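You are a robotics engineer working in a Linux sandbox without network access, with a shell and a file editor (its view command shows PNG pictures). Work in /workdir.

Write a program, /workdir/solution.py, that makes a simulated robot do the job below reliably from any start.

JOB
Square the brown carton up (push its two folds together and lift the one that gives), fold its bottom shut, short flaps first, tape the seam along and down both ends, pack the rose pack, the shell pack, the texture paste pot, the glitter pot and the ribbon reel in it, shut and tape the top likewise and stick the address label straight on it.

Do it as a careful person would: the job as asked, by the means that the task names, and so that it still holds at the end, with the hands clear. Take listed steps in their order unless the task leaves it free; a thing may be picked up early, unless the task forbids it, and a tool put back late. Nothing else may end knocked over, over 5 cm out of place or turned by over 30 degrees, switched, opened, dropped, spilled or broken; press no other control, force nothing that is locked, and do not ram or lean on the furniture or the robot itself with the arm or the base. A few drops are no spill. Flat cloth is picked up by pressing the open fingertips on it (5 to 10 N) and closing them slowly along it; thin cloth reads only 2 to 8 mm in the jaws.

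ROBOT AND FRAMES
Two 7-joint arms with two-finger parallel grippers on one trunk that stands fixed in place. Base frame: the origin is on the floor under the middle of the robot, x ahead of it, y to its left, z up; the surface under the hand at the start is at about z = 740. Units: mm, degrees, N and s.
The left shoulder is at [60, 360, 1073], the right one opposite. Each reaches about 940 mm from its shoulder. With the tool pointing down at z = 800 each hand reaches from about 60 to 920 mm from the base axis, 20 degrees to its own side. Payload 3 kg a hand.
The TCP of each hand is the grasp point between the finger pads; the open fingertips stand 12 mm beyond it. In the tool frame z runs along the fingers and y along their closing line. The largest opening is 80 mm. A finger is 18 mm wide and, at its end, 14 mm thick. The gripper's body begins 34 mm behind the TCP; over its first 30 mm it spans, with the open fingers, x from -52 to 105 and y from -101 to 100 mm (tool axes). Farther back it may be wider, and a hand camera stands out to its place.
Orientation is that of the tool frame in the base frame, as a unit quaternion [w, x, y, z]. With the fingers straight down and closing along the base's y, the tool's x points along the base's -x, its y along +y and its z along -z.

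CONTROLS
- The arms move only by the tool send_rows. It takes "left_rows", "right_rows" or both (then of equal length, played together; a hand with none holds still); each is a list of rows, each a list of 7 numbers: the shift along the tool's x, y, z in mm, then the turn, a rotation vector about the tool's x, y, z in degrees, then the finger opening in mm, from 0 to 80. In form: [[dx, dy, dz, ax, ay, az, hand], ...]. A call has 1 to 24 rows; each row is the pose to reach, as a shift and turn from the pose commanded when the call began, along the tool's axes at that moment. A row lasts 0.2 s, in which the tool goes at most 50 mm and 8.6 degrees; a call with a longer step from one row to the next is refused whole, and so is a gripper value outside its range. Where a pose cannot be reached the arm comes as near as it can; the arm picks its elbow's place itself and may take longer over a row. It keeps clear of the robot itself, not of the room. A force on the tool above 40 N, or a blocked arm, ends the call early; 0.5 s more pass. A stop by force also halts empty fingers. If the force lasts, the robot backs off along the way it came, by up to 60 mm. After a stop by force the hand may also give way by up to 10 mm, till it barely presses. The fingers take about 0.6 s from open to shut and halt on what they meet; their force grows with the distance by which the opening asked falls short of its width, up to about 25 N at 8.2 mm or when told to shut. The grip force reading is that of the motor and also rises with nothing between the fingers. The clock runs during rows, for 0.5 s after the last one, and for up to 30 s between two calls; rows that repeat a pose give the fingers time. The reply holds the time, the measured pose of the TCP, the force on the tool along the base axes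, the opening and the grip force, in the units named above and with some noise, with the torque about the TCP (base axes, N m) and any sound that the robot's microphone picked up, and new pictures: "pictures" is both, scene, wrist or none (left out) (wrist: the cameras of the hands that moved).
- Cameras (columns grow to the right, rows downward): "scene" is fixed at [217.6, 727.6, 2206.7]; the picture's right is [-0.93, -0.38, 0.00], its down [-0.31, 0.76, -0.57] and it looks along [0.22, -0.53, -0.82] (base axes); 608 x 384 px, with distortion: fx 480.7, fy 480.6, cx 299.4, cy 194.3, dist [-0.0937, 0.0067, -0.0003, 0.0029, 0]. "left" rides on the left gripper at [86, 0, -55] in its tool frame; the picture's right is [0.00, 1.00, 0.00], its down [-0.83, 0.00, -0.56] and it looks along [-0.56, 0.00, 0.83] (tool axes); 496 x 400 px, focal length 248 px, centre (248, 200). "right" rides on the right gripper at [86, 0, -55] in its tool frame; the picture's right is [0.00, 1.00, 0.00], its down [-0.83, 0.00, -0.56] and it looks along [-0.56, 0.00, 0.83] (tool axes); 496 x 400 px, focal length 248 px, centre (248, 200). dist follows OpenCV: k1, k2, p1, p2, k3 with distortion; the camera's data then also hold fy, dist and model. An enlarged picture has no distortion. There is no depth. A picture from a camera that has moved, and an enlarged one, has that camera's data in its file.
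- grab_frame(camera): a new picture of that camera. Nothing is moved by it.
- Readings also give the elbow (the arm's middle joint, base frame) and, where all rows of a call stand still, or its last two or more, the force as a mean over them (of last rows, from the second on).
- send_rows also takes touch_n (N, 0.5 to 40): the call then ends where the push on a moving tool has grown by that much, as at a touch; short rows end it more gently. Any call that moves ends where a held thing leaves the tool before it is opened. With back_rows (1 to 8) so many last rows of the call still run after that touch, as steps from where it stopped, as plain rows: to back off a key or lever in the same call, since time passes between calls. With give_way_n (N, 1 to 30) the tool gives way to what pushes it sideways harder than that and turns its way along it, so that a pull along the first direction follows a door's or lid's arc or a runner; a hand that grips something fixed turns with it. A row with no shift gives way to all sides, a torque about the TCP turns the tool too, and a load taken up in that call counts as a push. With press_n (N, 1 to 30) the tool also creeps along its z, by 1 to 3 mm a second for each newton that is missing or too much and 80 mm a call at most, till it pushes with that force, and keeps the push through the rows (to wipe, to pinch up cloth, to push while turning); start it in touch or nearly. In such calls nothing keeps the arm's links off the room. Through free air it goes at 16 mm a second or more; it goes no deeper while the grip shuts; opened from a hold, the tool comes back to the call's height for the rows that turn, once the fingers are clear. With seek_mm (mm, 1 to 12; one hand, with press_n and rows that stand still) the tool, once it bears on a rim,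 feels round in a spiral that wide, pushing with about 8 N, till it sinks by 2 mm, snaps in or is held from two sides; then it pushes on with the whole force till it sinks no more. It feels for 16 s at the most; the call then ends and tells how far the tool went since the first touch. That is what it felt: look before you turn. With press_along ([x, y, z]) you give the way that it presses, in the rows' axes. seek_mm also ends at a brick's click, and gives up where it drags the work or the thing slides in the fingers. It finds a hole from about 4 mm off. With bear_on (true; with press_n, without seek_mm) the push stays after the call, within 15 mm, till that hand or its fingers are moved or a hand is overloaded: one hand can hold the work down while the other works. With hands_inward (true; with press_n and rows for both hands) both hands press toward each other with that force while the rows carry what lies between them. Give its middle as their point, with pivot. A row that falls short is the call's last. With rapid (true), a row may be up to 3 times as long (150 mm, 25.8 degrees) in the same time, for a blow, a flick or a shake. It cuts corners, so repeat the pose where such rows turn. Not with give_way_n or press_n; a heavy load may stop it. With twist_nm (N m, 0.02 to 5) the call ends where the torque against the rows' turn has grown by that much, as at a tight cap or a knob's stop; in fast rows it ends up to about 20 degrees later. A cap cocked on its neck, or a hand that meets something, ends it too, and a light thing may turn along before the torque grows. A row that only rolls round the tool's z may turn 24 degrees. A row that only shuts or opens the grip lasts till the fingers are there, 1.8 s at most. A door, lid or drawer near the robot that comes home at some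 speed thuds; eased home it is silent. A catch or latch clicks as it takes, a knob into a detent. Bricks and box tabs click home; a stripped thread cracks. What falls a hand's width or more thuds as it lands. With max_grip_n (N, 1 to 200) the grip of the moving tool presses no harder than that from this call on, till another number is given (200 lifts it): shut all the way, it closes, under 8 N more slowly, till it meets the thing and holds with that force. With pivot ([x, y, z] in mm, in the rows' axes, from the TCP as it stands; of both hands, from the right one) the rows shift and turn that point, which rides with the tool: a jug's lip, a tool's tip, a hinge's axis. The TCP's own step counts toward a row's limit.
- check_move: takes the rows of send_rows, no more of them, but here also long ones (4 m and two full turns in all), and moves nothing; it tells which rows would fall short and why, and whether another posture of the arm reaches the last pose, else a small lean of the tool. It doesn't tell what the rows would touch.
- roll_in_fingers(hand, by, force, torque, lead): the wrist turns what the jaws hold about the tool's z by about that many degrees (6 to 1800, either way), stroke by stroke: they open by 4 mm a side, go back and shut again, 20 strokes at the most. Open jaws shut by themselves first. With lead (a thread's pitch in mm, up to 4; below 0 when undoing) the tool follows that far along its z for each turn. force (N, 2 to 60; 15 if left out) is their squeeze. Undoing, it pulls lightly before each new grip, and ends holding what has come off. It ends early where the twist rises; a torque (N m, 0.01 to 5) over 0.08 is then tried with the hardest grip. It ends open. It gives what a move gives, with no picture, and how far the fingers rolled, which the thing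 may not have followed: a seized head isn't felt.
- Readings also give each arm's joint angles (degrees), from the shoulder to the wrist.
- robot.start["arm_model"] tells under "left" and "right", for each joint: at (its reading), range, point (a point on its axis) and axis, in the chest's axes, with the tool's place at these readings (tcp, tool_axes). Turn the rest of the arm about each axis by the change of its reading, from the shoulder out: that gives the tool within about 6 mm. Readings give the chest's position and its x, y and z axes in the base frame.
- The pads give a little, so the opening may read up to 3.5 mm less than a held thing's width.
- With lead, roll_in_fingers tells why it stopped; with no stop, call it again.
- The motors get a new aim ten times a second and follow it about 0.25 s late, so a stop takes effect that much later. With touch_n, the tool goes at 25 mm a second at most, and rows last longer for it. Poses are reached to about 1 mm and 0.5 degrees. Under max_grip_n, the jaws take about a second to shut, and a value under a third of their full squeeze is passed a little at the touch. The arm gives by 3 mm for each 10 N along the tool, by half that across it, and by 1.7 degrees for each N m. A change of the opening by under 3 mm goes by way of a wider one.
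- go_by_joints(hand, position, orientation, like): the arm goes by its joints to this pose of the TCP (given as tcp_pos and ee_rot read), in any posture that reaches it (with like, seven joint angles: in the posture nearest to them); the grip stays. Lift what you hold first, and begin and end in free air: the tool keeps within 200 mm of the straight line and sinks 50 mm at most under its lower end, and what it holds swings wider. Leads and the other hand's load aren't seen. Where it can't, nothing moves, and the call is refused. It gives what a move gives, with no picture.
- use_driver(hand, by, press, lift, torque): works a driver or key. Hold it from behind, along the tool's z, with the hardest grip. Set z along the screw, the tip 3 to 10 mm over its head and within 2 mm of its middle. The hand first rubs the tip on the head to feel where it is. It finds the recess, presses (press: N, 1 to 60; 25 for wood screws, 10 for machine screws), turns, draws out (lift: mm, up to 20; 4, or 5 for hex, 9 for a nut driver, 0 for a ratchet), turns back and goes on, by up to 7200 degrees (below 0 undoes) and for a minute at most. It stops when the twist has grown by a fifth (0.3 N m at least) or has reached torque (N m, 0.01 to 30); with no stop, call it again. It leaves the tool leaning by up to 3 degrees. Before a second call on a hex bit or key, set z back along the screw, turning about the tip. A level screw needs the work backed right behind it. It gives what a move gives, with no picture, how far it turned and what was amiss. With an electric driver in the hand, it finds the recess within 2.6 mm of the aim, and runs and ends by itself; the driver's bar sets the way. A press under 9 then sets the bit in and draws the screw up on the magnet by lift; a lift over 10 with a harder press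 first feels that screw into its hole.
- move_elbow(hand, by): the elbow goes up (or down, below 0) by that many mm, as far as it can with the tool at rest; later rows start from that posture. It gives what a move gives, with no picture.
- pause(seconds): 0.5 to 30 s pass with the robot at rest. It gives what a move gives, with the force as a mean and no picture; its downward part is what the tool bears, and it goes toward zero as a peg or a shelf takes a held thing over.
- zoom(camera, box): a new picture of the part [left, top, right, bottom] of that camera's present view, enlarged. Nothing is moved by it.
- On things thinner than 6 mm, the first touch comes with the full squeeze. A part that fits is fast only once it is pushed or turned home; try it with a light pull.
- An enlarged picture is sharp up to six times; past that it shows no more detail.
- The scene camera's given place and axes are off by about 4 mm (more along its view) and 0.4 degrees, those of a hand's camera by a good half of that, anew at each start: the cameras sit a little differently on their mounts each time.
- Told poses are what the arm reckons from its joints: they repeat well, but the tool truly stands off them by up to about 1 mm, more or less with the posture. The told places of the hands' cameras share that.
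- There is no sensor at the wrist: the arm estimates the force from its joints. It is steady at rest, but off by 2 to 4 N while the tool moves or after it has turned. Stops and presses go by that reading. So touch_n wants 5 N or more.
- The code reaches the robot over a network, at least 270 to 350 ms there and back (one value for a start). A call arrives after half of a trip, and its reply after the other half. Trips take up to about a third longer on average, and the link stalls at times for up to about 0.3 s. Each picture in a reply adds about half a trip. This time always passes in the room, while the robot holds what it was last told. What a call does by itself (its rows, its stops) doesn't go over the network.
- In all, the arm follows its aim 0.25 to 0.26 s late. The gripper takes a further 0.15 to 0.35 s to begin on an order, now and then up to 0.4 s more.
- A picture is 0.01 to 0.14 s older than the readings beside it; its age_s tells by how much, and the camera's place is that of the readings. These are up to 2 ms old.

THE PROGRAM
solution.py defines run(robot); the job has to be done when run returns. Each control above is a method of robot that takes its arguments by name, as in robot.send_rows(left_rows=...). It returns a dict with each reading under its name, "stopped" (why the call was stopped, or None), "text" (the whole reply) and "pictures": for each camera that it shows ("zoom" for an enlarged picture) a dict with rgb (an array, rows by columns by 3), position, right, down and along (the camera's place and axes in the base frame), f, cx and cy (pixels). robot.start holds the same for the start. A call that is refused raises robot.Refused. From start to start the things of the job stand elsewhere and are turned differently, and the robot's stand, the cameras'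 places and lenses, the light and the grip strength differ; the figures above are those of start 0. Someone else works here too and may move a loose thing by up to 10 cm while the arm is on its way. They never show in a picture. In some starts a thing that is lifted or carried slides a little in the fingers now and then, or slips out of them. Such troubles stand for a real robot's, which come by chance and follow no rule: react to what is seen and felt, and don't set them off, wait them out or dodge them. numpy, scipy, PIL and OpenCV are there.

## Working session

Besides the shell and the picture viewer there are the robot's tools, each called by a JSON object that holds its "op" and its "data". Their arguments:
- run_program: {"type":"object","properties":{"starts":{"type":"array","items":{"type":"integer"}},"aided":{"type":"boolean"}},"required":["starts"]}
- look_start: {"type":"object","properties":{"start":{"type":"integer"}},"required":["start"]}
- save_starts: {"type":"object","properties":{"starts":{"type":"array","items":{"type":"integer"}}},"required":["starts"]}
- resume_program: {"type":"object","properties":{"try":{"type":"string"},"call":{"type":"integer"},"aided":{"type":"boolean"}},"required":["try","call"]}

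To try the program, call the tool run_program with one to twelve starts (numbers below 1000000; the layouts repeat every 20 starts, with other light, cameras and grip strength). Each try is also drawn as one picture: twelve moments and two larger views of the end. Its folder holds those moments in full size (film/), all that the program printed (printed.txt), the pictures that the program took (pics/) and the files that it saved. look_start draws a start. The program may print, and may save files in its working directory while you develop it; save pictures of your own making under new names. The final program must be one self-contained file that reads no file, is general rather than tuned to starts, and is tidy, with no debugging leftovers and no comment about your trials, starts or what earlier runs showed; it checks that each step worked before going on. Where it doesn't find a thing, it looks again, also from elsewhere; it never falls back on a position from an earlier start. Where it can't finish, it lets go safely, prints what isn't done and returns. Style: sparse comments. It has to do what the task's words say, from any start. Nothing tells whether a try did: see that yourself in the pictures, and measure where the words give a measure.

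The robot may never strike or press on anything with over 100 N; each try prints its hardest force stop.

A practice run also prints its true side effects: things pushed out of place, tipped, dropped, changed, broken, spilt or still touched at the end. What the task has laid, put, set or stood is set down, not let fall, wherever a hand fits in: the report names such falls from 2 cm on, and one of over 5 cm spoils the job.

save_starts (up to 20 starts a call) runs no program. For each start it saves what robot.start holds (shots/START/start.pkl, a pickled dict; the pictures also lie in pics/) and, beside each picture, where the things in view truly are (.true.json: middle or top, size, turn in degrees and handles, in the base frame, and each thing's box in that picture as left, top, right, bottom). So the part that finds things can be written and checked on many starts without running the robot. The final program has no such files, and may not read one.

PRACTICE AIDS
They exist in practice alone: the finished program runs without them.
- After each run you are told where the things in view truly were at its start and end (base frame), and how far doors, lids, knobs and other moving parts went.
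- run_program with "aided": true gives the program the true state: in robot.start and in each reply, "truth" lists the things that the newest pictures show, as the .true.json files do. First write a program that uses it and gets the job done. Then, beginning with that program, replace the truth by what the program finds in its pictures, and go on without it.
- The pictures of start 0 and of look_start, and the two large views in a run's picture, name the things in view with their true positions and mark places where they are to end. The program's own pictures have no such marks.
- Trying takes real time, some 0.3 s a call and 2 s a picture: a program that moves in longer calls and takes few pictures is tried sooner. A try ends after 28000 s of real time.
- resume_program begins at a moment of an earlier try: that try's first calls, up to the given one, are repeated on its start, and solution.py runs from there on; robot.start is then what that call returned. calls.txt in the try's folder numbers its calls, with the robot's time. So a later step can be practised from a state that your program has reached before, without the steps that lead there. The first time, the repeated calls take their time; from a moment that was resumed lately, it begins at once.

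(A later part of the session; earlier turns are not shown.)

{"op": "run_program", "data": {"starts": [321,323,326,328,333,334,335,336,338,339]}}

```text
start 321: the program ran to its end; ended at 991 s after 405 calls; force stops 0; side effects: rose pack was let fall 3 cm into its place; picture: runs/093_start321/film.png
truly, at the start (base frame, mm): brown carton middle [657.0, -148.0, 742.0], turned -114.0 degrees; rose pack middle [599.0, 88.0, 761.0], turned 86.0 degrees; brown carton inside top [616.0, -130.0, 813.0], turned -114.0 degrees; shell pack middle [607.0, 208.0, 759.0], turned 86.0 degrees; texture paste pot middle [507.0, 74.0, 766.0], turned 86.0 degrees; glitter pot middle [513.0, 154.0, 765.0], turned 86.0 degrees; ribbon reel middle [518.0, 234.0, 759.0], turned 86.0 degrees; address label middle [708.0, 75.0, 815.0], turned -83.0 degrees; order board middle [558.0, 151.0, 743.0], turned 86.0 degrees; label feeder middle [746.0, 79.0, 777.0], turned -83.0 degrees; brown carton back bottom flap middle [521.0, -241.0, 751.0], turned to 0.0 degrees (shut 90.0, open 0.0); brown carton back wall middle [600.0, -276.0, 751.0], turned to 178.0 degrees (shut 90.0, open 0.0); brown carton right bottom flap middle [512.0, -270.0, 744.0], turned to -0.0 degrees (shut 90.0, open 0.0); brown carton right wall middle [588.0, -304.0, 744.0], turned to 2.0 degrees (shut 90.0, open 0.0); brown carton left bottom flap middle [594.0, -87.0, 748.0], turned to 0.0 degrees (shut 90.0, open 0.0); brown carton back top flap middle [679.0, -311.0, 751.0], turned to 0.0 degrees (shut 90.0, open 0.0)
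truly, at the end (base frame, mm): brown carton middle [564.0, -263.0, 792.0], turned -165.0 degrees; address label middle [537.0, -162.0, 845.0], turned -75.0 degrees; brown carton right top flap middle [479.0, -210.0, 839.0], turned to 89.9 degrees (shut 90.0, open 0.0); brown carton front top flap middle [555.0, -229.0, 843.0], turned to 90.2 degrees (shut 90.0, open 0.0); teal tape gun middle [630.0, -584.0, 769.0], turned 15.0 degrees; brown carton right wall middle [445.0, -221.0, 792.0], turned to 87.9 degrees (shut 90.0, open 0.0)
truly, parts that move: brown carton back bottom flap turns from 90 (shut) to 0 (open) degrees: 0 at the start, -1.5 to 90.3 on the way, 90 at the end; brown carton back wall turns from 90 (shut) to 0 (open) degrees: 178 at the start, 45 to 178 on the way, 92.1 at the end; brown carton right bottom flap turns from 90 (shut) to 0 (open) degrees: -0 at the start, -0 to 114.5 on the way, 89.7 at the end; brown carton right wall turns from 90 (shut) to 0 (open) degrees: 2 at the start, 2 to 135 on the way, 87.9 at the end; brown carton left bottom flap turns from 90 (shut) to 0 (open) degrees: 0 at the start, 0 to 112.5 on the way, 89.7 at the end; brown carton back top flap turns from 90 (shut) to 0 (open) degrees: 0 at the start, -97.7 to 90.3 on the way, 90.2 at the end; brown carton left top flap turns from 90 (shut) to 0 (open) degrees: 0 at the start, -0.7 to 110.5 on the way, 89.9 at the end; brown carton front top flap turns from 90 (shut) to 0 (open) degrees: 0 at the start, -97.6 to 90.4 on the way, 90.2 at the end

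start 323: the program ran to its end; ended at 1077 s after 426 calls; force stops 0; side effects: rose pack was let fall 2 cm into its place; picture: runs/093_start323/film.png
truly, at the start (base frame, mm): brown carton middle [622.0, -297.0, 742.0], turned -95.0 degrees; rose pack middle [668.0, -13.0, 761.0], turned 109.0 degrees; brown carton inside top [578.0, -294.0, 813.0], turned -95.0 degrees; shell pack middle [629.0, 100.0, 759.0], turned 109.0 degrees; texture paste pot middle [590.0, -61.0, 766.0], turned 109.0 degrees; glitter pot middle [564.0, 14.0, 765.0], turned 109.0 degrees; ribbon reel middle [537.0, 90.0, 759.0], turned 109.0 degrees; address label middle [778.0, 11.0, 815.0], turned -103.0 degrees; brown carton back bottom flap middle [524.0, -430.0, 751.0], turned to 0.0 degrees (shut 90.0, open 0.0); order board middle [606.0, 29.0, 743.0], turned 109.0 degrees; brown carton right bottom flap middle [525.0, -460.0, 744.0], turned to -0.0 degrees (shut 90.0, open 0.0); brown carton front bottom flap middle [536.0, -290.0, 742.0], turned to 0.0 degrees (shut 90.0, open 0.0); brown carton left bottom flap middle [542.0, -260.0, 748.0], turned to 0.0 degrees (shut 90.0, open 0.0); brown carton back wall middle [610.0, -437.0, 751.0], turned to 178.0 degrees (shut 90.0, open 0.0); brown carton right wall middle [608.0, -467.0, 744.0], turned to 2.0 degrees (shut 90.0, open 0.0); brown carton left wall middle [625.0, -267.0, 748.0], turned to 2.0 degrees (shut 90.0, open 0.0)
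truly, at the end (base frame, mm): brown carton middle [585.0, -384.0, 792.0], turned -167.0 degrees; address label middle [561.0, -280.0, 845.0], turned -78.0 degrees; brown carton right top flap middle [502.0, -327.0, 839.0], turned to 89.9 degrees (shut 90.0, open 0.0); brown carton front top flap middle [577.0, -349.0, 843.0], turned to 90.2 degrees (shut 90.0, open 0.0); brown carton right wall middle [467.0, -337.0, 792.0], turned to 87.8 degrees (shut 90.0, open 0.0); brown carton back top flap middle [556.0, -279.0, 843.0], turned to 90.2 degrees (shut 90.0, open 0.0); brown carton back wall middle [548.0, -245.0, 792.0], turned to 92.2 degrees (shut 90.0, open 0.0)
truly, parts that move: brown carton back bottom flap turns from 90 (shut) to 0 (open) degrees: 0 at the start, -1.5 to 90.3 on the way, 90 at the end; brown carton right bottom flap turns from 90 (shut) to 0 (open) degrees: -0 at the start, -0 to 113.9 on the way, 89.7 at the end; brown carton front bottom flap turns from 90 (shut) to 0 (open) degrees: 0 at the start, -0.4 to 90.3 on the way, 90 at the end; brown carton left bottom flap turns from 90 (shut) to 0 (open) degrees: 0 at the start, 0 to 113 on the way, 89.7 at the end; brown carton back wall turns from 90 (shut) to 0 (open) degrees: 178 at the start, 45 to 178 on the way, 92.2 at the end; brown carton right wall turns from 90 (shut) to 0 (open) degrees: 2 at the start, 2 to 135 on the way, 87.8 at the end; brown carton left wall turns from 90 (shut) to 0 (open) degrees: 2 at the start, 2 to 135 on the way, 87.8 at the end; brown carton back top flap turns from 90 (shut) to 0 (open) degrees: 0 at the start, -97.5 to 90.3 on the way, 90.2 at the end

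start 326: the program ran to its end; ended at 1110 s after 449 calls; force stops 0; side effects: rose pack was let fall 3 cm into its place; shell pack was let fall 3 cm into its place; picture: runs/093_start326/film.png
truly, at the start (base frame, mm): brown carton middle [639.0, -241.0, 742.0], turned -60.0 degrees; rose pack middle [685.0, -34.0, 761.0], turned 85.0 degrees; brown carton inside top [600.0, -263.0, 813.0], turned -60.0 degrees; shell pack middle [696.0, 86.0, 759.0], turned 85.0 degrees; texture paste pot middle [594.0, -46.0, 766.0], turned 85.0 degrees; glitter pot middle [601.0, 34.0, 765.0], turned 85.0 degrees; ribbon reel middle [608.0, 113.0, 759.0], turned 85.0 degrees; address label middle [813.0, 58.0, 815.0], turned -110.0 degrees; brown carton left bottom flap middle [552.0, -256.0, 748.0], turned to 0.0 degrees (shut 90.0, open 0.0); brown carton front bottom flap middle [563.0, -284.0, 742.0], turned to 0.0 degrees (shut 90.0, open 0.0); brown carton left wall middle [624.0, -215.0, 748.0], turned to 2.0 degrees (shut 90.0, open 0.0); order board middle [646.0, 30.0, 743.0], turned 85.0 degrees; brown carton back bottom flap middle [633.0, -405.0, 751.0], turned to 0.0 degrees (shut 90.0, open 0.0); brown carton left top flap middle [695.0, -174.0, 748.0], turned to 0.0 degrees (shut 90.0, open 0.0); brown carton back wall middle [708.0, -363.0, 751.0], turned to 178.0 degrees (shut 90.0, open 0.0); brown carton front top flap middle [714.0, -198.0, 742.0], turned to 0.0 degrees (shut 90.0, open 0.0)
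truly, at the end (base frame, mm): brown carton middle [629.0, -358.0, 792.0], turned -169.0 degrees; address label middle [604.0, -257.0, 845.0], turned -79.0 degrees; brown carton right top flap middle [547.0, -299.0, 839.0], turned to 89.9 degrees (shut 90.0, open 0.0); brown carton front top flap middle [622.0, -323.0, 843.0], turned to 90.2 degrees (shut 90.0, open 0.0); brown carton right wall middle [513.0, -307.0, 792.0], turned to 87.7 degrees (shut 90.0, open 0.0); brown carton back top flap middle [603.0, -253.0, 843.0], turned to 90.2 degrees (shut 90.0, open 0.0)
truly, parts that move: brown carton left bottom flap turns from 90 (shut) to 0 (open) degrees: 0 at the start, 0 to 111.8 on the way, 89.7 at the end; brown carton front bottom flap turns from 90 (shut) to 0 (open) degrees: 0 at the start, -0.2 to 90.3 on the way, 90 at the end; brown carton left wall turns from 90 (shut) to 0 (open) degrees: 2 at the start, 2 to 135 on the way, 87.7 at the end; brown carton back bottom flap turns from 90 (shut) to 0 (open) degrees: 0 at the start, -1.5 to 90.3 on the way, 90 at the end; brown carton left top flap turns from 90 (shut) to 0 (open) degrees: 0 at the start, -2.3 to 110.5 on the way, 89.9 at the end; brown carton back wall turns from 90 (shut) to 0 (open) degrees: 178 at the start, 45 to 178 on the way, 92.3 at the end; brown carton front top flap turns from 90 (shut) to 0 (open) degrees: 0 at the start, -97.4 to 90.3 on the way, 90.2 at the end; brown carton back top flap turns from 90 (shut) to 0 (open) degrees: 0 at the start, -96.4 to 90.3 on the way, 90.2 at the end

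start 328: the program ran to its end; ended at 1017 s after 420 calls; force stops 0; side effects: shell pack was let fall 3 cm into its place; picture: runs/093_start328/film.png
truly, at the start (base frame, mm): brown carton middle [534.0, -247.0, 742.0], turned -66.0 degrees; rose pack middle [498.0, 27.0, 761.0], turned 74.0 degrees; brown carton inside top [494.0, -266.0, 813.0], turned -66.0 degrees; shell pack middle [532.0, 142.0, 759.0], turned 74.0 degrees; texture paste pot middle [406.0, 33.0, 766.0], turned 74.0 degrees; glitter pot middle [428.0, 110.0, 765.0], turned 74.0 degrees; ribbon reel middle [451.0, 187.0, 759.0], turned 74.0 degrees; address label middle [661.0, 60.0, 815.0], turned -111.0 degrees; label feeder middle [696.0, 46.0, 777.0], turned -111.0 degrees; order board middle [472.0, 97.0, 743.0], turned 74.0 degrees; brown carton left bottom flap middle [447.0, -254.0, 748.0], turned to 0.0 degrees (shut 90.0, open 0.0); brown carton front bottom flap middle [456.0, -283.0, 742.0], turned to 0.0 degrees (shut 90.0, open 0.0); brown carton left wall middle [522.0, -220.0, 748.0], turned to 2.0 degrees (shut 90.0, open 0.0); brown carton back bottom flap middle [513.0, -410.0, 751.0], turned to 0.0 degrees (shut 90.0, open 0.0); brown carton back wall middle [592.0, -375.0, 751.0], turned to 178.0 degrees (shut 90.0, open 0.0); brown carton right bottom flap middle [529.0, -436.0, 744.0], turned to -0.0 degrees (shut 90.0, open 0.0)
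truly, at the end (base frame, mm): brown carton middle [564.0, -325.0, 792.0], turned -164.0 degrees; address label middle [537.0, -224.0, 845.0], turned -73.0 degrees; brown carton right top flap middle [478.0, -274.0, 839.0], turned to 89.9 degrees (shut 90.0, open 0.0); brown carton front top flap middle [554.0, -291.0, 843.0], turned to 90.2 degrees (shut 90.0, open 0.0); brown carton right wall middle [444.0, -285.0, 792.0], turned to 87.6 degrees (shut 90.0, open 0.0); teal tape gun middle [589.0, -579.0, 769.0], turned 14.0 degrees; brown carton back top flap middle [529.0, -223.0, 843.0], turned to 90.2 degrees (shut 90.0, open 0.0); brown carton left top flap middle [606.0, -240.0, 839.0], turned to 89.9 degrees (shut 90.0, open 0.0)
truly, parts that move: brown carton left bottom flap turns from 90 (shut) to 0 (open) degrees: 0 at the start, 0 to 113.2 on the way, 89.7 at the end; brown carton front bottom flap turns from 90 (shut) to 0 (open) degrees: 0 at the start, -0.2 to 90.3 on the way, 90 at the end; brown carton left wall turns from 90 (shut) to 0 (open) degrees: 2 at the start, 2 to 135 on the way, 87.6 at the end; brown carton back bottom flap turns from 90 (shut) to 0 (open) degrees: 0 at the start, -1.5 to 90.3 on the way, 90 at the end; brown carton back wall turns from 90 (shut) to 0 (open) degrees: 178 at the start, 45 to 178 on the way, 92.4 at the end; brown carton right bottom flap turns from 90 (shut) to 0 (open) degrees: -0 at the start, -0 to 114.1 on the way, 89.7 at the end; brown carton back top flap turns from 90 (shut) to 0 (open) degrees: 0 at the start, -97.3 to 90.3 on the way, 90.2 at the end; brown carton front top flap turns from 90 (shut) to 0 (open) degrees: 0 at the start, -97.6 to 90.3 on the way, 90.2 at the end

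start 333: the program ran to its end; ended at 1012 s after 403 calls; force stops 0; side effects: none; picture: runs/093_start333/film.png
truly, at the start (base frame, mm): brown carton middle [640.0, -146.0, 742.0], turned -98.0 degrees; rose pack middle [623.0, 144.0, 761.0], turned 97.0 degrees; brown carton inside top [595.0, -140.0, 813.0], turned -98.0 degrees; shell pack middle [609.0, 263.0, 759.0], turned 97.0 degrees; texture paste pot middle [536.0, 114.0, 766.0], turned 97.0 degrees; glitter pot middle [527.0, 193.0, 765.0], turned 97.0 degrees; ribbon reel middle [517.0, 273.0, 759.0], turned 97.0 degrees; address label middle [723.0, 138.0, 815.0], turned -83.0 degrees; order board middle [571.0, 199.0, 743.0], turned 97.0 degrees; label feeder middle [760.0, 142.0, 777.0], turned -83.0 degrees; brown carton back wall middle [620.0, -284.0, 751.0], turned to 178.0 degrees (shut 90.0, open 0.0); brown carton back bottom flap middle [535.0, -273.0, 751.0], turned to 0.0 degrees (shut 90.0, open 0.0); brown carton front bottom flap middle [554.0, -134.0, 742.0], turned to 0.0 degrees (shut 90.0, open 0.0); brown carton left wall middle [644.0, -116.0, 748.0], turned to 2.0 degrees (shut 90.0, open 0.0); brown carton left bottom flap middle [562.0, -105.0, 748.0], turned to 0.0 degrees (shut 90.0, open 0.0); brown carton right wall middle [616.0, -315.0, 744.0], turned to 2.0 degrees (shut 90.0, open 0.0)
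truly, at the end (base frame, mm): brown carton middle [572.0, -263.0, 792.0], turned -166.0 degrees; address label middle [549.0, -161.0, 845.0], turned -75.0 degrees; brown carton right top flap middle [487.0, -208.0, 839.0], turned to 89.9 degrees (shut 90.0, open 0.0); brown carton front top flap middle [563.0, -228.0, 843.0], turned to 90.2 degrees (shut 90.0, open 0.0); order board middle [572.0, 199.0, 743.0], turned 97.0 degrees; brown carton right wall middle [453.0, -218.0, 792.0], turned to 87.6 degrees (shut 90.0, open 0.0)
truly, parts that move: brown carton back wall turns from 90 (shut) to 0 (open) degrees: 178 at the start, 45 to 178 on the way, 92.4 at the end; brown carton back bottom flap turns from 90 (shut) to 0 (open) degrees: 0 at the start, -1.5 to 90.3 on the way, 90 at the end; brown carton front bottom flap turns from 90 (shut) to 0 (open) degrees: 0 at the start, -0.4 to 90.3 on the way, 90 at the end; brown carton left wall turns from 90 (shut) to 0 (open) degrees: 2 at the start, 2 to 135 on the way, 87.6 at the end; brown carton left bottom flap turns from 90 (shut) to 0 (open) degrees: 0 at the start, 0 to 113.2 on the way, 89.7 at the end; brown carton right wall turns from 90 (shut) to 0 (open) degrees: 2 at the start, 2 to 135 on the way, 87.6 at the end; brown carton back top flap turns from 90 (shut) to 0 (open) degrees: 0 at the start, -96.9 to 90.3 on the way, 90.2 at the end; brown carton front top flap turns from 90 (shut) to 0 (open) degrees: 0 at the start, -97.5 to 90.3 on the way, 90.2 at the end

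start 334: the program ran to its end; ended at 770 s after 324 calls; force stops 0; side effects: shell pack was let fall 2 cm into its place; picture: runs/093_start334/film.png
truly, at the start (base frame, mm): rose pack middle [505.0, 277.0, 761.0], turned 84.0 degrees; brown carton inside top [617.0, -85.0, 813.0], turned 170.0 degrees; shell pack middle [518.0, 396.0, 759.0], turned 84.0 degrees; texture paste pot middle [414.0, 266.0, 766.0], turned 84.0 degrees; glitter pot middle [422.0, 346.0, 765.0], turned 84.0 degrees; ribbon reel middle [430.0, 425.0, 759.0], turned 84.0 degrees; address label middle [600.0, 134.0, 815.0], turned -88.0 degrees; order board middle [467.0, 341.0, 743.0], turned 84.0 degrees; brown carton left top flap middle [624.0, -215.0, 748.0], turned to 0.0 degrees (shut 90.0, open 0.0); brown carton left wall middle [638.0, -134.0, 748.0], turned to 2.0 degrees (shut 90.0, open 0.0); brown carton front top flap middle [594.0, -214.0, 742.0], turned to 0.0 degrees (shut 90.0, open 0.0); brown carton left bottom flap middle [653.0, -53.0, 748.0], turned to 0.0 degrees (shut 90.0, open 0.0); carton leaflet middle [851.0, -35.0, 873.0], turned -84.0 degrees; brown carton front bottom flap middle [624.0, -44.0, 742.0], turned to 0.0 degrees (shut 90.0, open 0.0); brown carton back top flap middle [456.0, -189.0, 751.0], turned to 0.0 degrees (shut 90.0, open 0.0); brown carton back wall middle [471.0, -104.0, 751.0], turned to 178.0 degrees (shut 90.0, open 0.0)
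truly, at the end (base frame, mm): brown carton middle [566.0, -261.0, 792.0], turned -168.0 degrees; rose pack middle [506.0, -204.0, 762.0], turned 11.0 degrees; brown carton inside top [551.0, -191.0, 748.0], turned -168.0 degrees; shell pack middle [603.0, -183.0, 760.0], turned 12.0 degrees; texture paste pot middle [605.0, -184.0, 793.0], turned -174.0 degrees; glitter pot middle [500.0, -206.0, 796.0], turned 6.0 degrees; ribbon reel middle [502.0, -8.0, 753.0], turned 2.0 degrees; address label middle [600.0, 134.0, 815.0], turned -88.0 degrees; brown carton front top flap middle [572.0, -288.0, 866.0], turned to -49.9 degrees (shut 90.0, open 0.0); order board middle [467.0, 341.0, 743.0], turned 84.0 degrees; brown carton right top flap middle [449.0, -213.0, 875.0], turned to 0.1 degrees (shut 90.0, open 0.0); teal tape gun middle [586.0, -514.0, 769.0], turned -2.0 degrees
truly, parts that move: brown carton left top flap turns from 90 (shut) to 0 (open) degrees: 0 at the start, 0 to 0 on the way, 0 at the end; brown carton left wall turns from 90 (shut) to 0 (open) degrees: 2 at the start, 2 to 135 on the way, 88 at the end; brown carton front top flap turns from 90 (shut) to 0 (open) degrees: 0 at the start, -98.1 to 2.5 on the way, -49.9 at the end; brown carton left bottom flap turns from 90 (shut) to 0 (open) degrees: 0 at the start, 0 to 112.2 on the way, 89.7 at the end; brown carton front bottom flap turns from 90 (shut) to 0 (open) degrees: 0 at the start, -0.4 to 90.3 on the way, 90.1 at the end; brown carton back top flap turns from 90 (shut) to 0 (open) degrees: 0 at the start, -97.7 to 2.6 on the way, -49.8 at the end; brown carton back wall turns from 90 (shut) to 0 (open) degrees: 178 at the start, 45 to 178 on the way, 92 at the end; brown carton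 back bottom flap turns from 90 (shut) to 0 (open) degrees: 0 at the start, -1.5 to 90.3 on the way, 90 at the end
Stopped: the ribbon reel is not to be seen. Not done: packing the ribbon reel, raising the top flaps, folding the top, taping the top, sticking the label on.

start 335: the program ran to its end; ended at 1016 s after 410 calls; force stops 0; side effects: rose pack was let fall 2 cm into its place; picture: runs/093_start335/film.png
truly, at the start (base frame, mm): rose pack middle [358.0, 129.0, 761.0], turned -74.0 degrees; brown carton inside top [563.0, -240.0, 813.0], turned 174.0 degrees; shell pack middle [392.0, 14.0, 759.0], turned -74.0 degrees; texture paste pot middle [439.0, 174.0, 766.0], turned -74.0 degrees; glitter pot middle [461.0, 97.0, 765.0], turned -74.0 degrees; ribbon reel middle [484.0, 20.0, 759.0], turned -74.0 degrees; address label middle [643.0, 65.0, 815.0], turned -110.0 degrees; order board middle [418.0, 84.0, 743.0], turned -74.0 degrees; label feeder middle [679.0, 52.0, 777.0], turned -110.0 degrees; brown carton left wall middle [588.0, -288.0, 748.0], turned to 2.0 degrees (shut 90.0, open 0.0); brown carton left top flap middle [579.0, -370.0, 748.0], turned to 0.0 degrees (shut 90.0, open 0.0); brown carton front top flap middle [549.0, -370.0, 742.0], turned to 0.0 degrees (shut 90.0, open 0.0); carton leaflet middle [799.0, -280.0, 873.0], turned -91.0 degrees; brown carton left bottom flap middle [597.0, -206.0, 748.0], turned to 0.0 degrees (shut 90.0, open 0.0); brown carton front bottom flap middle [568.0, -199.0, 742.0], turned to 0.0 degrees (shut 90.0, open 0.0); brown carton back wall middle [419.0, -269.0, 751.0], turned to 178.0 degrees (shut 90.0, open 0.0)
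truly, at the end (base frame, mm): brown carton middle [555.0, -314.0, 792.0], turned -166.0 degrees; address label middle [528.0, -212.0, 845.0], turned -75.0 degrees; teal tape gun middle [507.0, -634.0, 769.0], turned 6.0 degrees; brown carton right top flap middle [470.0, -260.0, 839.0], turned to 89.9 degrees (shut 90.0, open 0.0); brown carton front top flap middle [547.0, -280.0, 843.0], turned to 90.2 degrees (shut 90.0, open 0.0); brown carton right wall middle [436.0, -270.0, 792.0], turned to 87.5 degrees (shut 90.0, open 0.0); brown carton back top flap middle [523.0, -211.0, 843.0], turned to 90.2 degrees (shut 90.0, open 0.0)
truly, parts that move: brown carton left wall turns from 90 (shut) to 0 (open) degrees: 2 at the start, 2 to 135 on the way, 87.5 at the end; brown carton left top flap turns from 90 (shut) to 0 (open) degrees: 0 at the start, -0.6 to 110.4 on the way, 89.9 at the end; brown carton front top flap turns from 90 (shut) to 0 (open) degrees: 0 at the start, -97.9 to 90.4 on the way, 90.2 at the end; brown carton left bottom flap turns from 90 (shut) to 0 (open) degrees: 0 at the start, 0 to 112.6 on the way, 89.7 at the end; brown carton front bottom flap turns from 90 (shut) to 0 (open) degrees: 0 at the start, -1.1 to 90.3 on the way, 90 at the end; brown carton back wall turns from 90 (shut) to 0 (open) degrees: 178 at the start, 45 to 178 on the way, 92.5 at the end; brown carton back bottom flap turns from 90 (shut) to 0 (open) degrees: 0 at the start, -2.6 to 90.3 on the way, 90 at the end; brown carton back top flap turns from 90 (shut) to 0 (open) degrees: 0 at the start, -96.9 to 90.3 on the way, 90.2 at the end

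start 336: the program ran to its end; ended at 857 s after 342 calls; force stops 2, the hardest at 40 N; side effects: ck flowers was dropped, not set down; rose pack was let fall 6 cm into its place; picture: runs/093_start336/film.png
truly, at the start (base frame, mm): brown carton middle [557.0, -235.0, 742.0], turned -17.0 degrees; rose pack middle [544.0, 139.0, 761.0], turned 66.0 degrees; brown carton inside top [544.0, -277.0, 813.0], turned -17.0 degrees; shell pack middle [594.0, 248.0, 759.0], turned 66.0 degrees; texture paste pot middle [454.0, 158.0, 766.0], turned 66.0 degrees; glitter pot middle [487.0, 231.0, 765.0], turned 66.0 degrees; ribbon reel middle [520.0, 304.0, 759.0], turned 66.0 degrees; address label middle [714.0, 90.0, 815.0], turned -82.0 degrees; brown carton left bottom flap middle [504.0, -305.0, 748.0], turned to 0.0 degrees (shut 90.0, open 0.0); brown carton left wall middle [528.0, -226.0, 748.0], turned to 2.0 degrees (shut 90.0, open 0.0); brown carton front bottom flap middle [532.0, -317.0, 742.0], turned to 0.0 degrees (shut 90.0, open 0.0); brown carton left top flap middle [551.0, -147.0, 748.0], turned to 0.0 degrees (shut 90.0, open 0.0); brown carton back bottom flap middle [666.0, -358.0, 751.0], turned to 0.0 degrees (shut 90.0, open 0.0); brown carton back wall middle [691.0, -275.0, 751.0], turned to 178.0 degrees (shut 90.0, open 0.0); brown carton front top flap middle [581.0, -152.0, 742.0], turned to 0.0 degrees (shut 90.0, open 0.0); order board middle [528.0, 212.0, 743.0], turned 66.0 degrees
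truly, at the end (base frame, mm): brown carton middle [566.0, -259.0, 792.0], turned -169.0 degrees; rose pack middle [513.0, 109.0, 784.0], turned 76.0 degrees; brown carton inside top [551.0, -189.0, 748.0], turned -169.0 degrees; shell pack middle [594.0, 248.0, 759.0], turned 66.0 degrees; texture paste pot middle [454.0, 158.0, 766.0], turned 66.0 degrees; glitter pot middle [487.0, 231.0, 765.0], turned 66.0 degrees; ribbon reel middle [520.0, 304.0, 759.0], turned 66.0 degrees; address label middle [714.0, 90.0, 815.0], turned -82.0 degrees; brown carton front top flap middle [571.0, -286.0, 866.0], turned to -50.4 degrees (shut 90.0, open 0.0); brown carton right top flap middle [449.0, -210.0, 875.0], turned to 0.0 degrees (shut 90.0, open 0.0); order board middle [528.0, 212.0, 743.0], turned 66.0 degrees
truly, parts that move: brown carton left bottom flap turns from 90 (shut) to 0 (open) degrees: 0 at the start, 0 to 112.4 on the way, 89.8 at the end; brown carton left wall turns from 90 (shut) to 0 (open) degrees: 2 at the start, 2 to 135 on the way, 88.1 at the end; brown carton front bottom flap turns from 90 (shut) to 0 (open) degrees: 0 at the start, -0.1 to 90.4 on the way, 90.2 at the end; brown carton left top flap turns from 90 (shut) to 0 (open) degrees: 0 at the start, 0 to 0 on the way, 0 at the end; brown carton back bottom flap turns from 90 (shut) to 0 (open) degrees: 0 at the start, -1.5 to 90.3 on the way, 90.1 at the end; brown carton back wall turns from 90 (shut) to 0 (open) degrees: 178 at the start, 45 to 178 on the way, 91.9 at the end; brown carton front top flap turns from 90 (shut) to 0 (open) degrees: 0 at the start, -98.7 to 2.4 on the way, -50.4 at the end; brown carton back top flap turns from 90 (shut) to 0 (open) degrees: 0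 at the start, -97.8 to 2.3 on the way, -49.8 at the end
Stopped: the rose pack could not be packed. Not done: packing the rose pack, packing the shell pack, packing the texture paste pot, packing the glitter pot, packing the ribbon reel, raising the top flaps, folding the top, taping the top, sticking the label on.

start 338: the program ran to its end; ended at 1087 s after 432 calls; force stops 0; side effects: rose pack was let fall 3 cm into its place; shell pack was let fall 2 cm into its place; picture: runs/093_start338/film.png
truly, at the start (base frame, mm): brown carton middle [730.0, -287.0, 742.0], turned -120.0 degrees; rose pack middle [643.0, 4.0, 761.0], turned 88.0 degrees; brown carton inside top [691.0, -265.0, 813.0], turned -120.0 degrees; shell pack middle [648.0, 124.0, 759.0], turned 88.0 degrees; texture paste pot middle [553.0, -13.0, 766.0], turned 88.0 degrees; glitter pot middle [556.0, 67.0, 765.0], turned 88.0 degrees; ribbon reel middle [559.0, 147.0, 759.0], turned 88.0 degrees; address label middle [756.0, -3.0, 815.0], turned -62.0 degrees; brown carton back bottom flap middle [586.0, -366.0, 751.0], turned to 0.0 degrees (shut 90.0, open 0.0); brown carton back wall middle [661.0, -409.0, 751.0], turned to 178.0 degrees (shut 90.0, open 0.0); brown carton front bottom flap middle [655.0, -244.0, 742.0], turned to 0.0 degrees (shut 90.0, open 0.0); brown carton back top flap middle [736.0, -452.0, 751.0], turned to 0.0 degrees (shut 90.0, open 0.0); brown carton left bottom flap middle [673.0, -220.0, 748.0], turned to 0.0 degrees (shut 90.0, open 0.0); brown carton left wall middle [745.0, -261.0, 748.0], turned to 2.0 degrees (shut 90.0, open 0.0); brown carton front top flap middle [805.0, -330.0, 742.0], turned to 0.0 degrees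 (shut 90.0, open 0.0); brown carton left top flap middle [817.0, -302.0, 748.0], turned to 0.0 degrees (shut 90.0, open 0.0)
truly, at the end (base frame, mm): brown carton middle [622.0, -341.0, 792.0], turned -170.0 degrees; address label middle [598.0, -239.0, 845.0], turned -80.0 degrees; brown carton right top flap middle [541.0, -282.0, 839.0], turned to 89.9 degrees (shut 90.0, open 0.0); brown carton front top flap middle [615.0, -306.0, 843.0], turned to 90.2 degrees (shut 90.0, open 0.0); brown carton right wall middle [506.0, -289.0, 792.0], turned to 88.0 degrees (shut 90.0, open 0.0); brown carton back top flap middle [598.0, -236.0, 843.0], turned to 90.2 degrees (shut 90.0, open 0.0)
truly, parts that move: brown carton back bottom flap turns from 90 (shut) to 0 (open) degrees: 0 at the start, -1.5 to 90.3 on the way, 90 at the end; brown carton back wall turns from 90 (shut) to 0 (open) degrees: 178 at the start, 45 to 178 on the way, 92 at the end; brown carton front bottom flap turns from 90 (shut) to 0 (open) degrees: 0 at the start, -0.5 to 90.3 on the way, 90 at the end; brown carton back top flap turns from 90 (shut) to 0 (open) degrees: 0 at the start, -96.3 to 90.3 on the way, 90.2 at the end; brown carton left bottom flap turns from 90 (shut) to 0 (open) degrees: 0 at the start, 0 to 113.7 on the way, 89.7 at the end; brown carton left wall turns from 90 (shut) to 0 (open) degrees: 2 at the start, 2 to 135 on the way, 88 at the end; brown carton front top flap turns from 90 (shut) to 0 (open) degrees: 0 at the start, -98.3 to 90.3 on the way, 90.2 at the end; brown carton left top flap turns from 90 (shut) to 0 (open) degrees: 0 at the start, -0.5 to 110.4 on the way, 89.9 at the end

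start 339: the program ran to its end; ended at 993 s after 400 calls; force stops 0; side effects: rose pack was let fall 2 cm into its place; shell pack was let fall 2 cm into its place; picture: runs/093_start339/film.png
truly, at the start (base frame, mm): rose pack middle [496.0, 225.0, 761.0], turned 105.0 degrees; brown carton inside top [462.0, -118.0, 813.0], turned -112.0 degrees; shell pack middle [466.0, 341.0, 759.0], turned 105.0 degrees; texture paste pot middle [414.0, 183.0, 766.0], turned 105.0 degrees; glitter pot middle [393.0, 260.0, 765.0], turned 105.0 degrees; ribbon reel middle [373.0, 338.0, 759.0], turned 105.0 degrees; address label middle [597.0, 108.0, 815.0], turned -88.0 degrees; brown carton left top flap middle [591.0, -139.0, 748.0], turned to 0.0 degrees (shut 90.0, open 0.0); brown carton front top flap middle [583.0, -168.0, 742.0], turned to 0.0 degrees (shut 90.0, open 0.0); brown carton left wall middle [514.0, -107.0, 748.0], turned to 2.0 degrees (shut 90.0, open 0.0); carton leaflet middle [833.0, -197.0, 873.0], turned -73.0 degrees; label feeder middle [635.0, 109.0, 777.0], turned -88.0 degrees; brown carton left bottom flap middle [438.0, -76.0, 748.0], turned to 0.0 degrees (shut 90.0, open 0.0); brown carton back top flap middle [529.0, -297.0, 751.0], turned to 0.0 degrees (shut 90.0, open 0.0); brown carton front bottom flap middle [423.0, -102.0, 742.0], turned to 0.0 degrees (shut 90.0, open 0.0); brown carton back wall middle [450.0, -264.0, 751.0], turned to 178.0 degrees (shut 90.0, open 0.0)
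truly, at the end (base frame, mm): brown carton middle [558.0, -292.0, 792.0], turned -167.0 degrees; address label middle [532.0, -193.0, 845.0], turned -75.0 degrees; order board middle [437.0, 272.0, 743.0], turned 105.0 degrees; teal tape gun middle [551.0, -564.0, 769.0], turned 15.0 degrees; brown carton right top flap middle [474.0, -237.0, 839.0], turned to 89.9 degrees (shut 90.0, open 0.0); brown carton front top flap middle [550.0, -257.0, 843.0], turned to 90.2 degrees (shut 90.0, open 0.0); brown carton right wall middle [440.0, -246.0, 792.0], turned to 87.9 degrees (shut 90.0, open 0.0); brown carton back top flap middle [528.0, -188.0, 843.0], turned to 90.2 degrees (shut 90.0, open 0.0)
truly, parts that move: brown carton left top flap turns from 90 (shut) to 0 (open) degrees: 0 at the start, 0 to 110.5 on the way, 89.9 at the end; brown carton front top flap turns from 90 (shut) to 0 (open) degrees: 0 at the start, -97 to 90.3 on the way, 90.2 at the end; brown carton left wall turns from 90 (shut) to 0 (open) degrees: 2 at the start, 2 to 135 on the way, 87.9 at the end; brown carton left bottom flap turns from 90 (shut) to 0 (open) degrees: 0 at the start, 0 to 111.5 on the way, 89.7 at the end; brown carton back top flap turns from 90 (shut) to 0 (open) degrees: 0 at the start, -98.1 to 90.3 on the way, 90.2 at the end; brown carton front bottom flap turns from 90 (shut) to 0 (open) degrees: 0 at the start, -0.1 to 90.3 on the way, 90 at the end; brown carton back wall turns from 90 (shut) to 0 (open) degrees: 178 at the start, 45 to 178 on the way, 92.1 at the end; brown carton right top flap turns from 90 (shut) to 0 (open) degrees: -0 at the start, -0 to 109 on the way, 89.9 at the end
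```

```bash
cd /workdir; ls runs | tail -15; cat runs/093_start334/printed.txt | tail -30; echo; cat runs/093_start336/printed.txt | tail -30; ls runs/093_start334/pics | tail -40
```

```text
088_start319
089_start315
090_start315
091_start315
092_start315
093_start321
093_start323
093_start326
093_start328
093_start333
093_start334
093_start335
093_start336
093_start338
093_start339
Stopped: the ribbon reel is not to be seen. Not done: packing the ribbon reel, raising the top flaps, folding the top, taping the top, sticking the label on.

Stopped: the rose pack could not be packed. Not done: packing the rose pack, packing the shell pack, packing the texture paste pot, packing the glitter pot, packing the ribbon reel, raising the top flaps, folding the top, taping the top, sticking the label on.
264_left.json
264_left.png
280_right.json
280_right.png
284_left.json
284_left.png
287_left.json
287_left.png
305_right.json
305_right.png
309_left.json
309_left.png
312_left.json
312_left.png
329_right.json
329_right.png
333_left.json
333_left.png
336_left.json
336_left.png
350_right.json
350_right.png
354_left.json
354_left.png
358_left.json
358_left.png
360_left.json
360_left.png
362_left.json
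362_left.png
364_left.json
364_left.png
367_right.json
367_right.png
369_right.json
369_right.png
371_right.json
371_right.png
373_right.json
373_right.png
```

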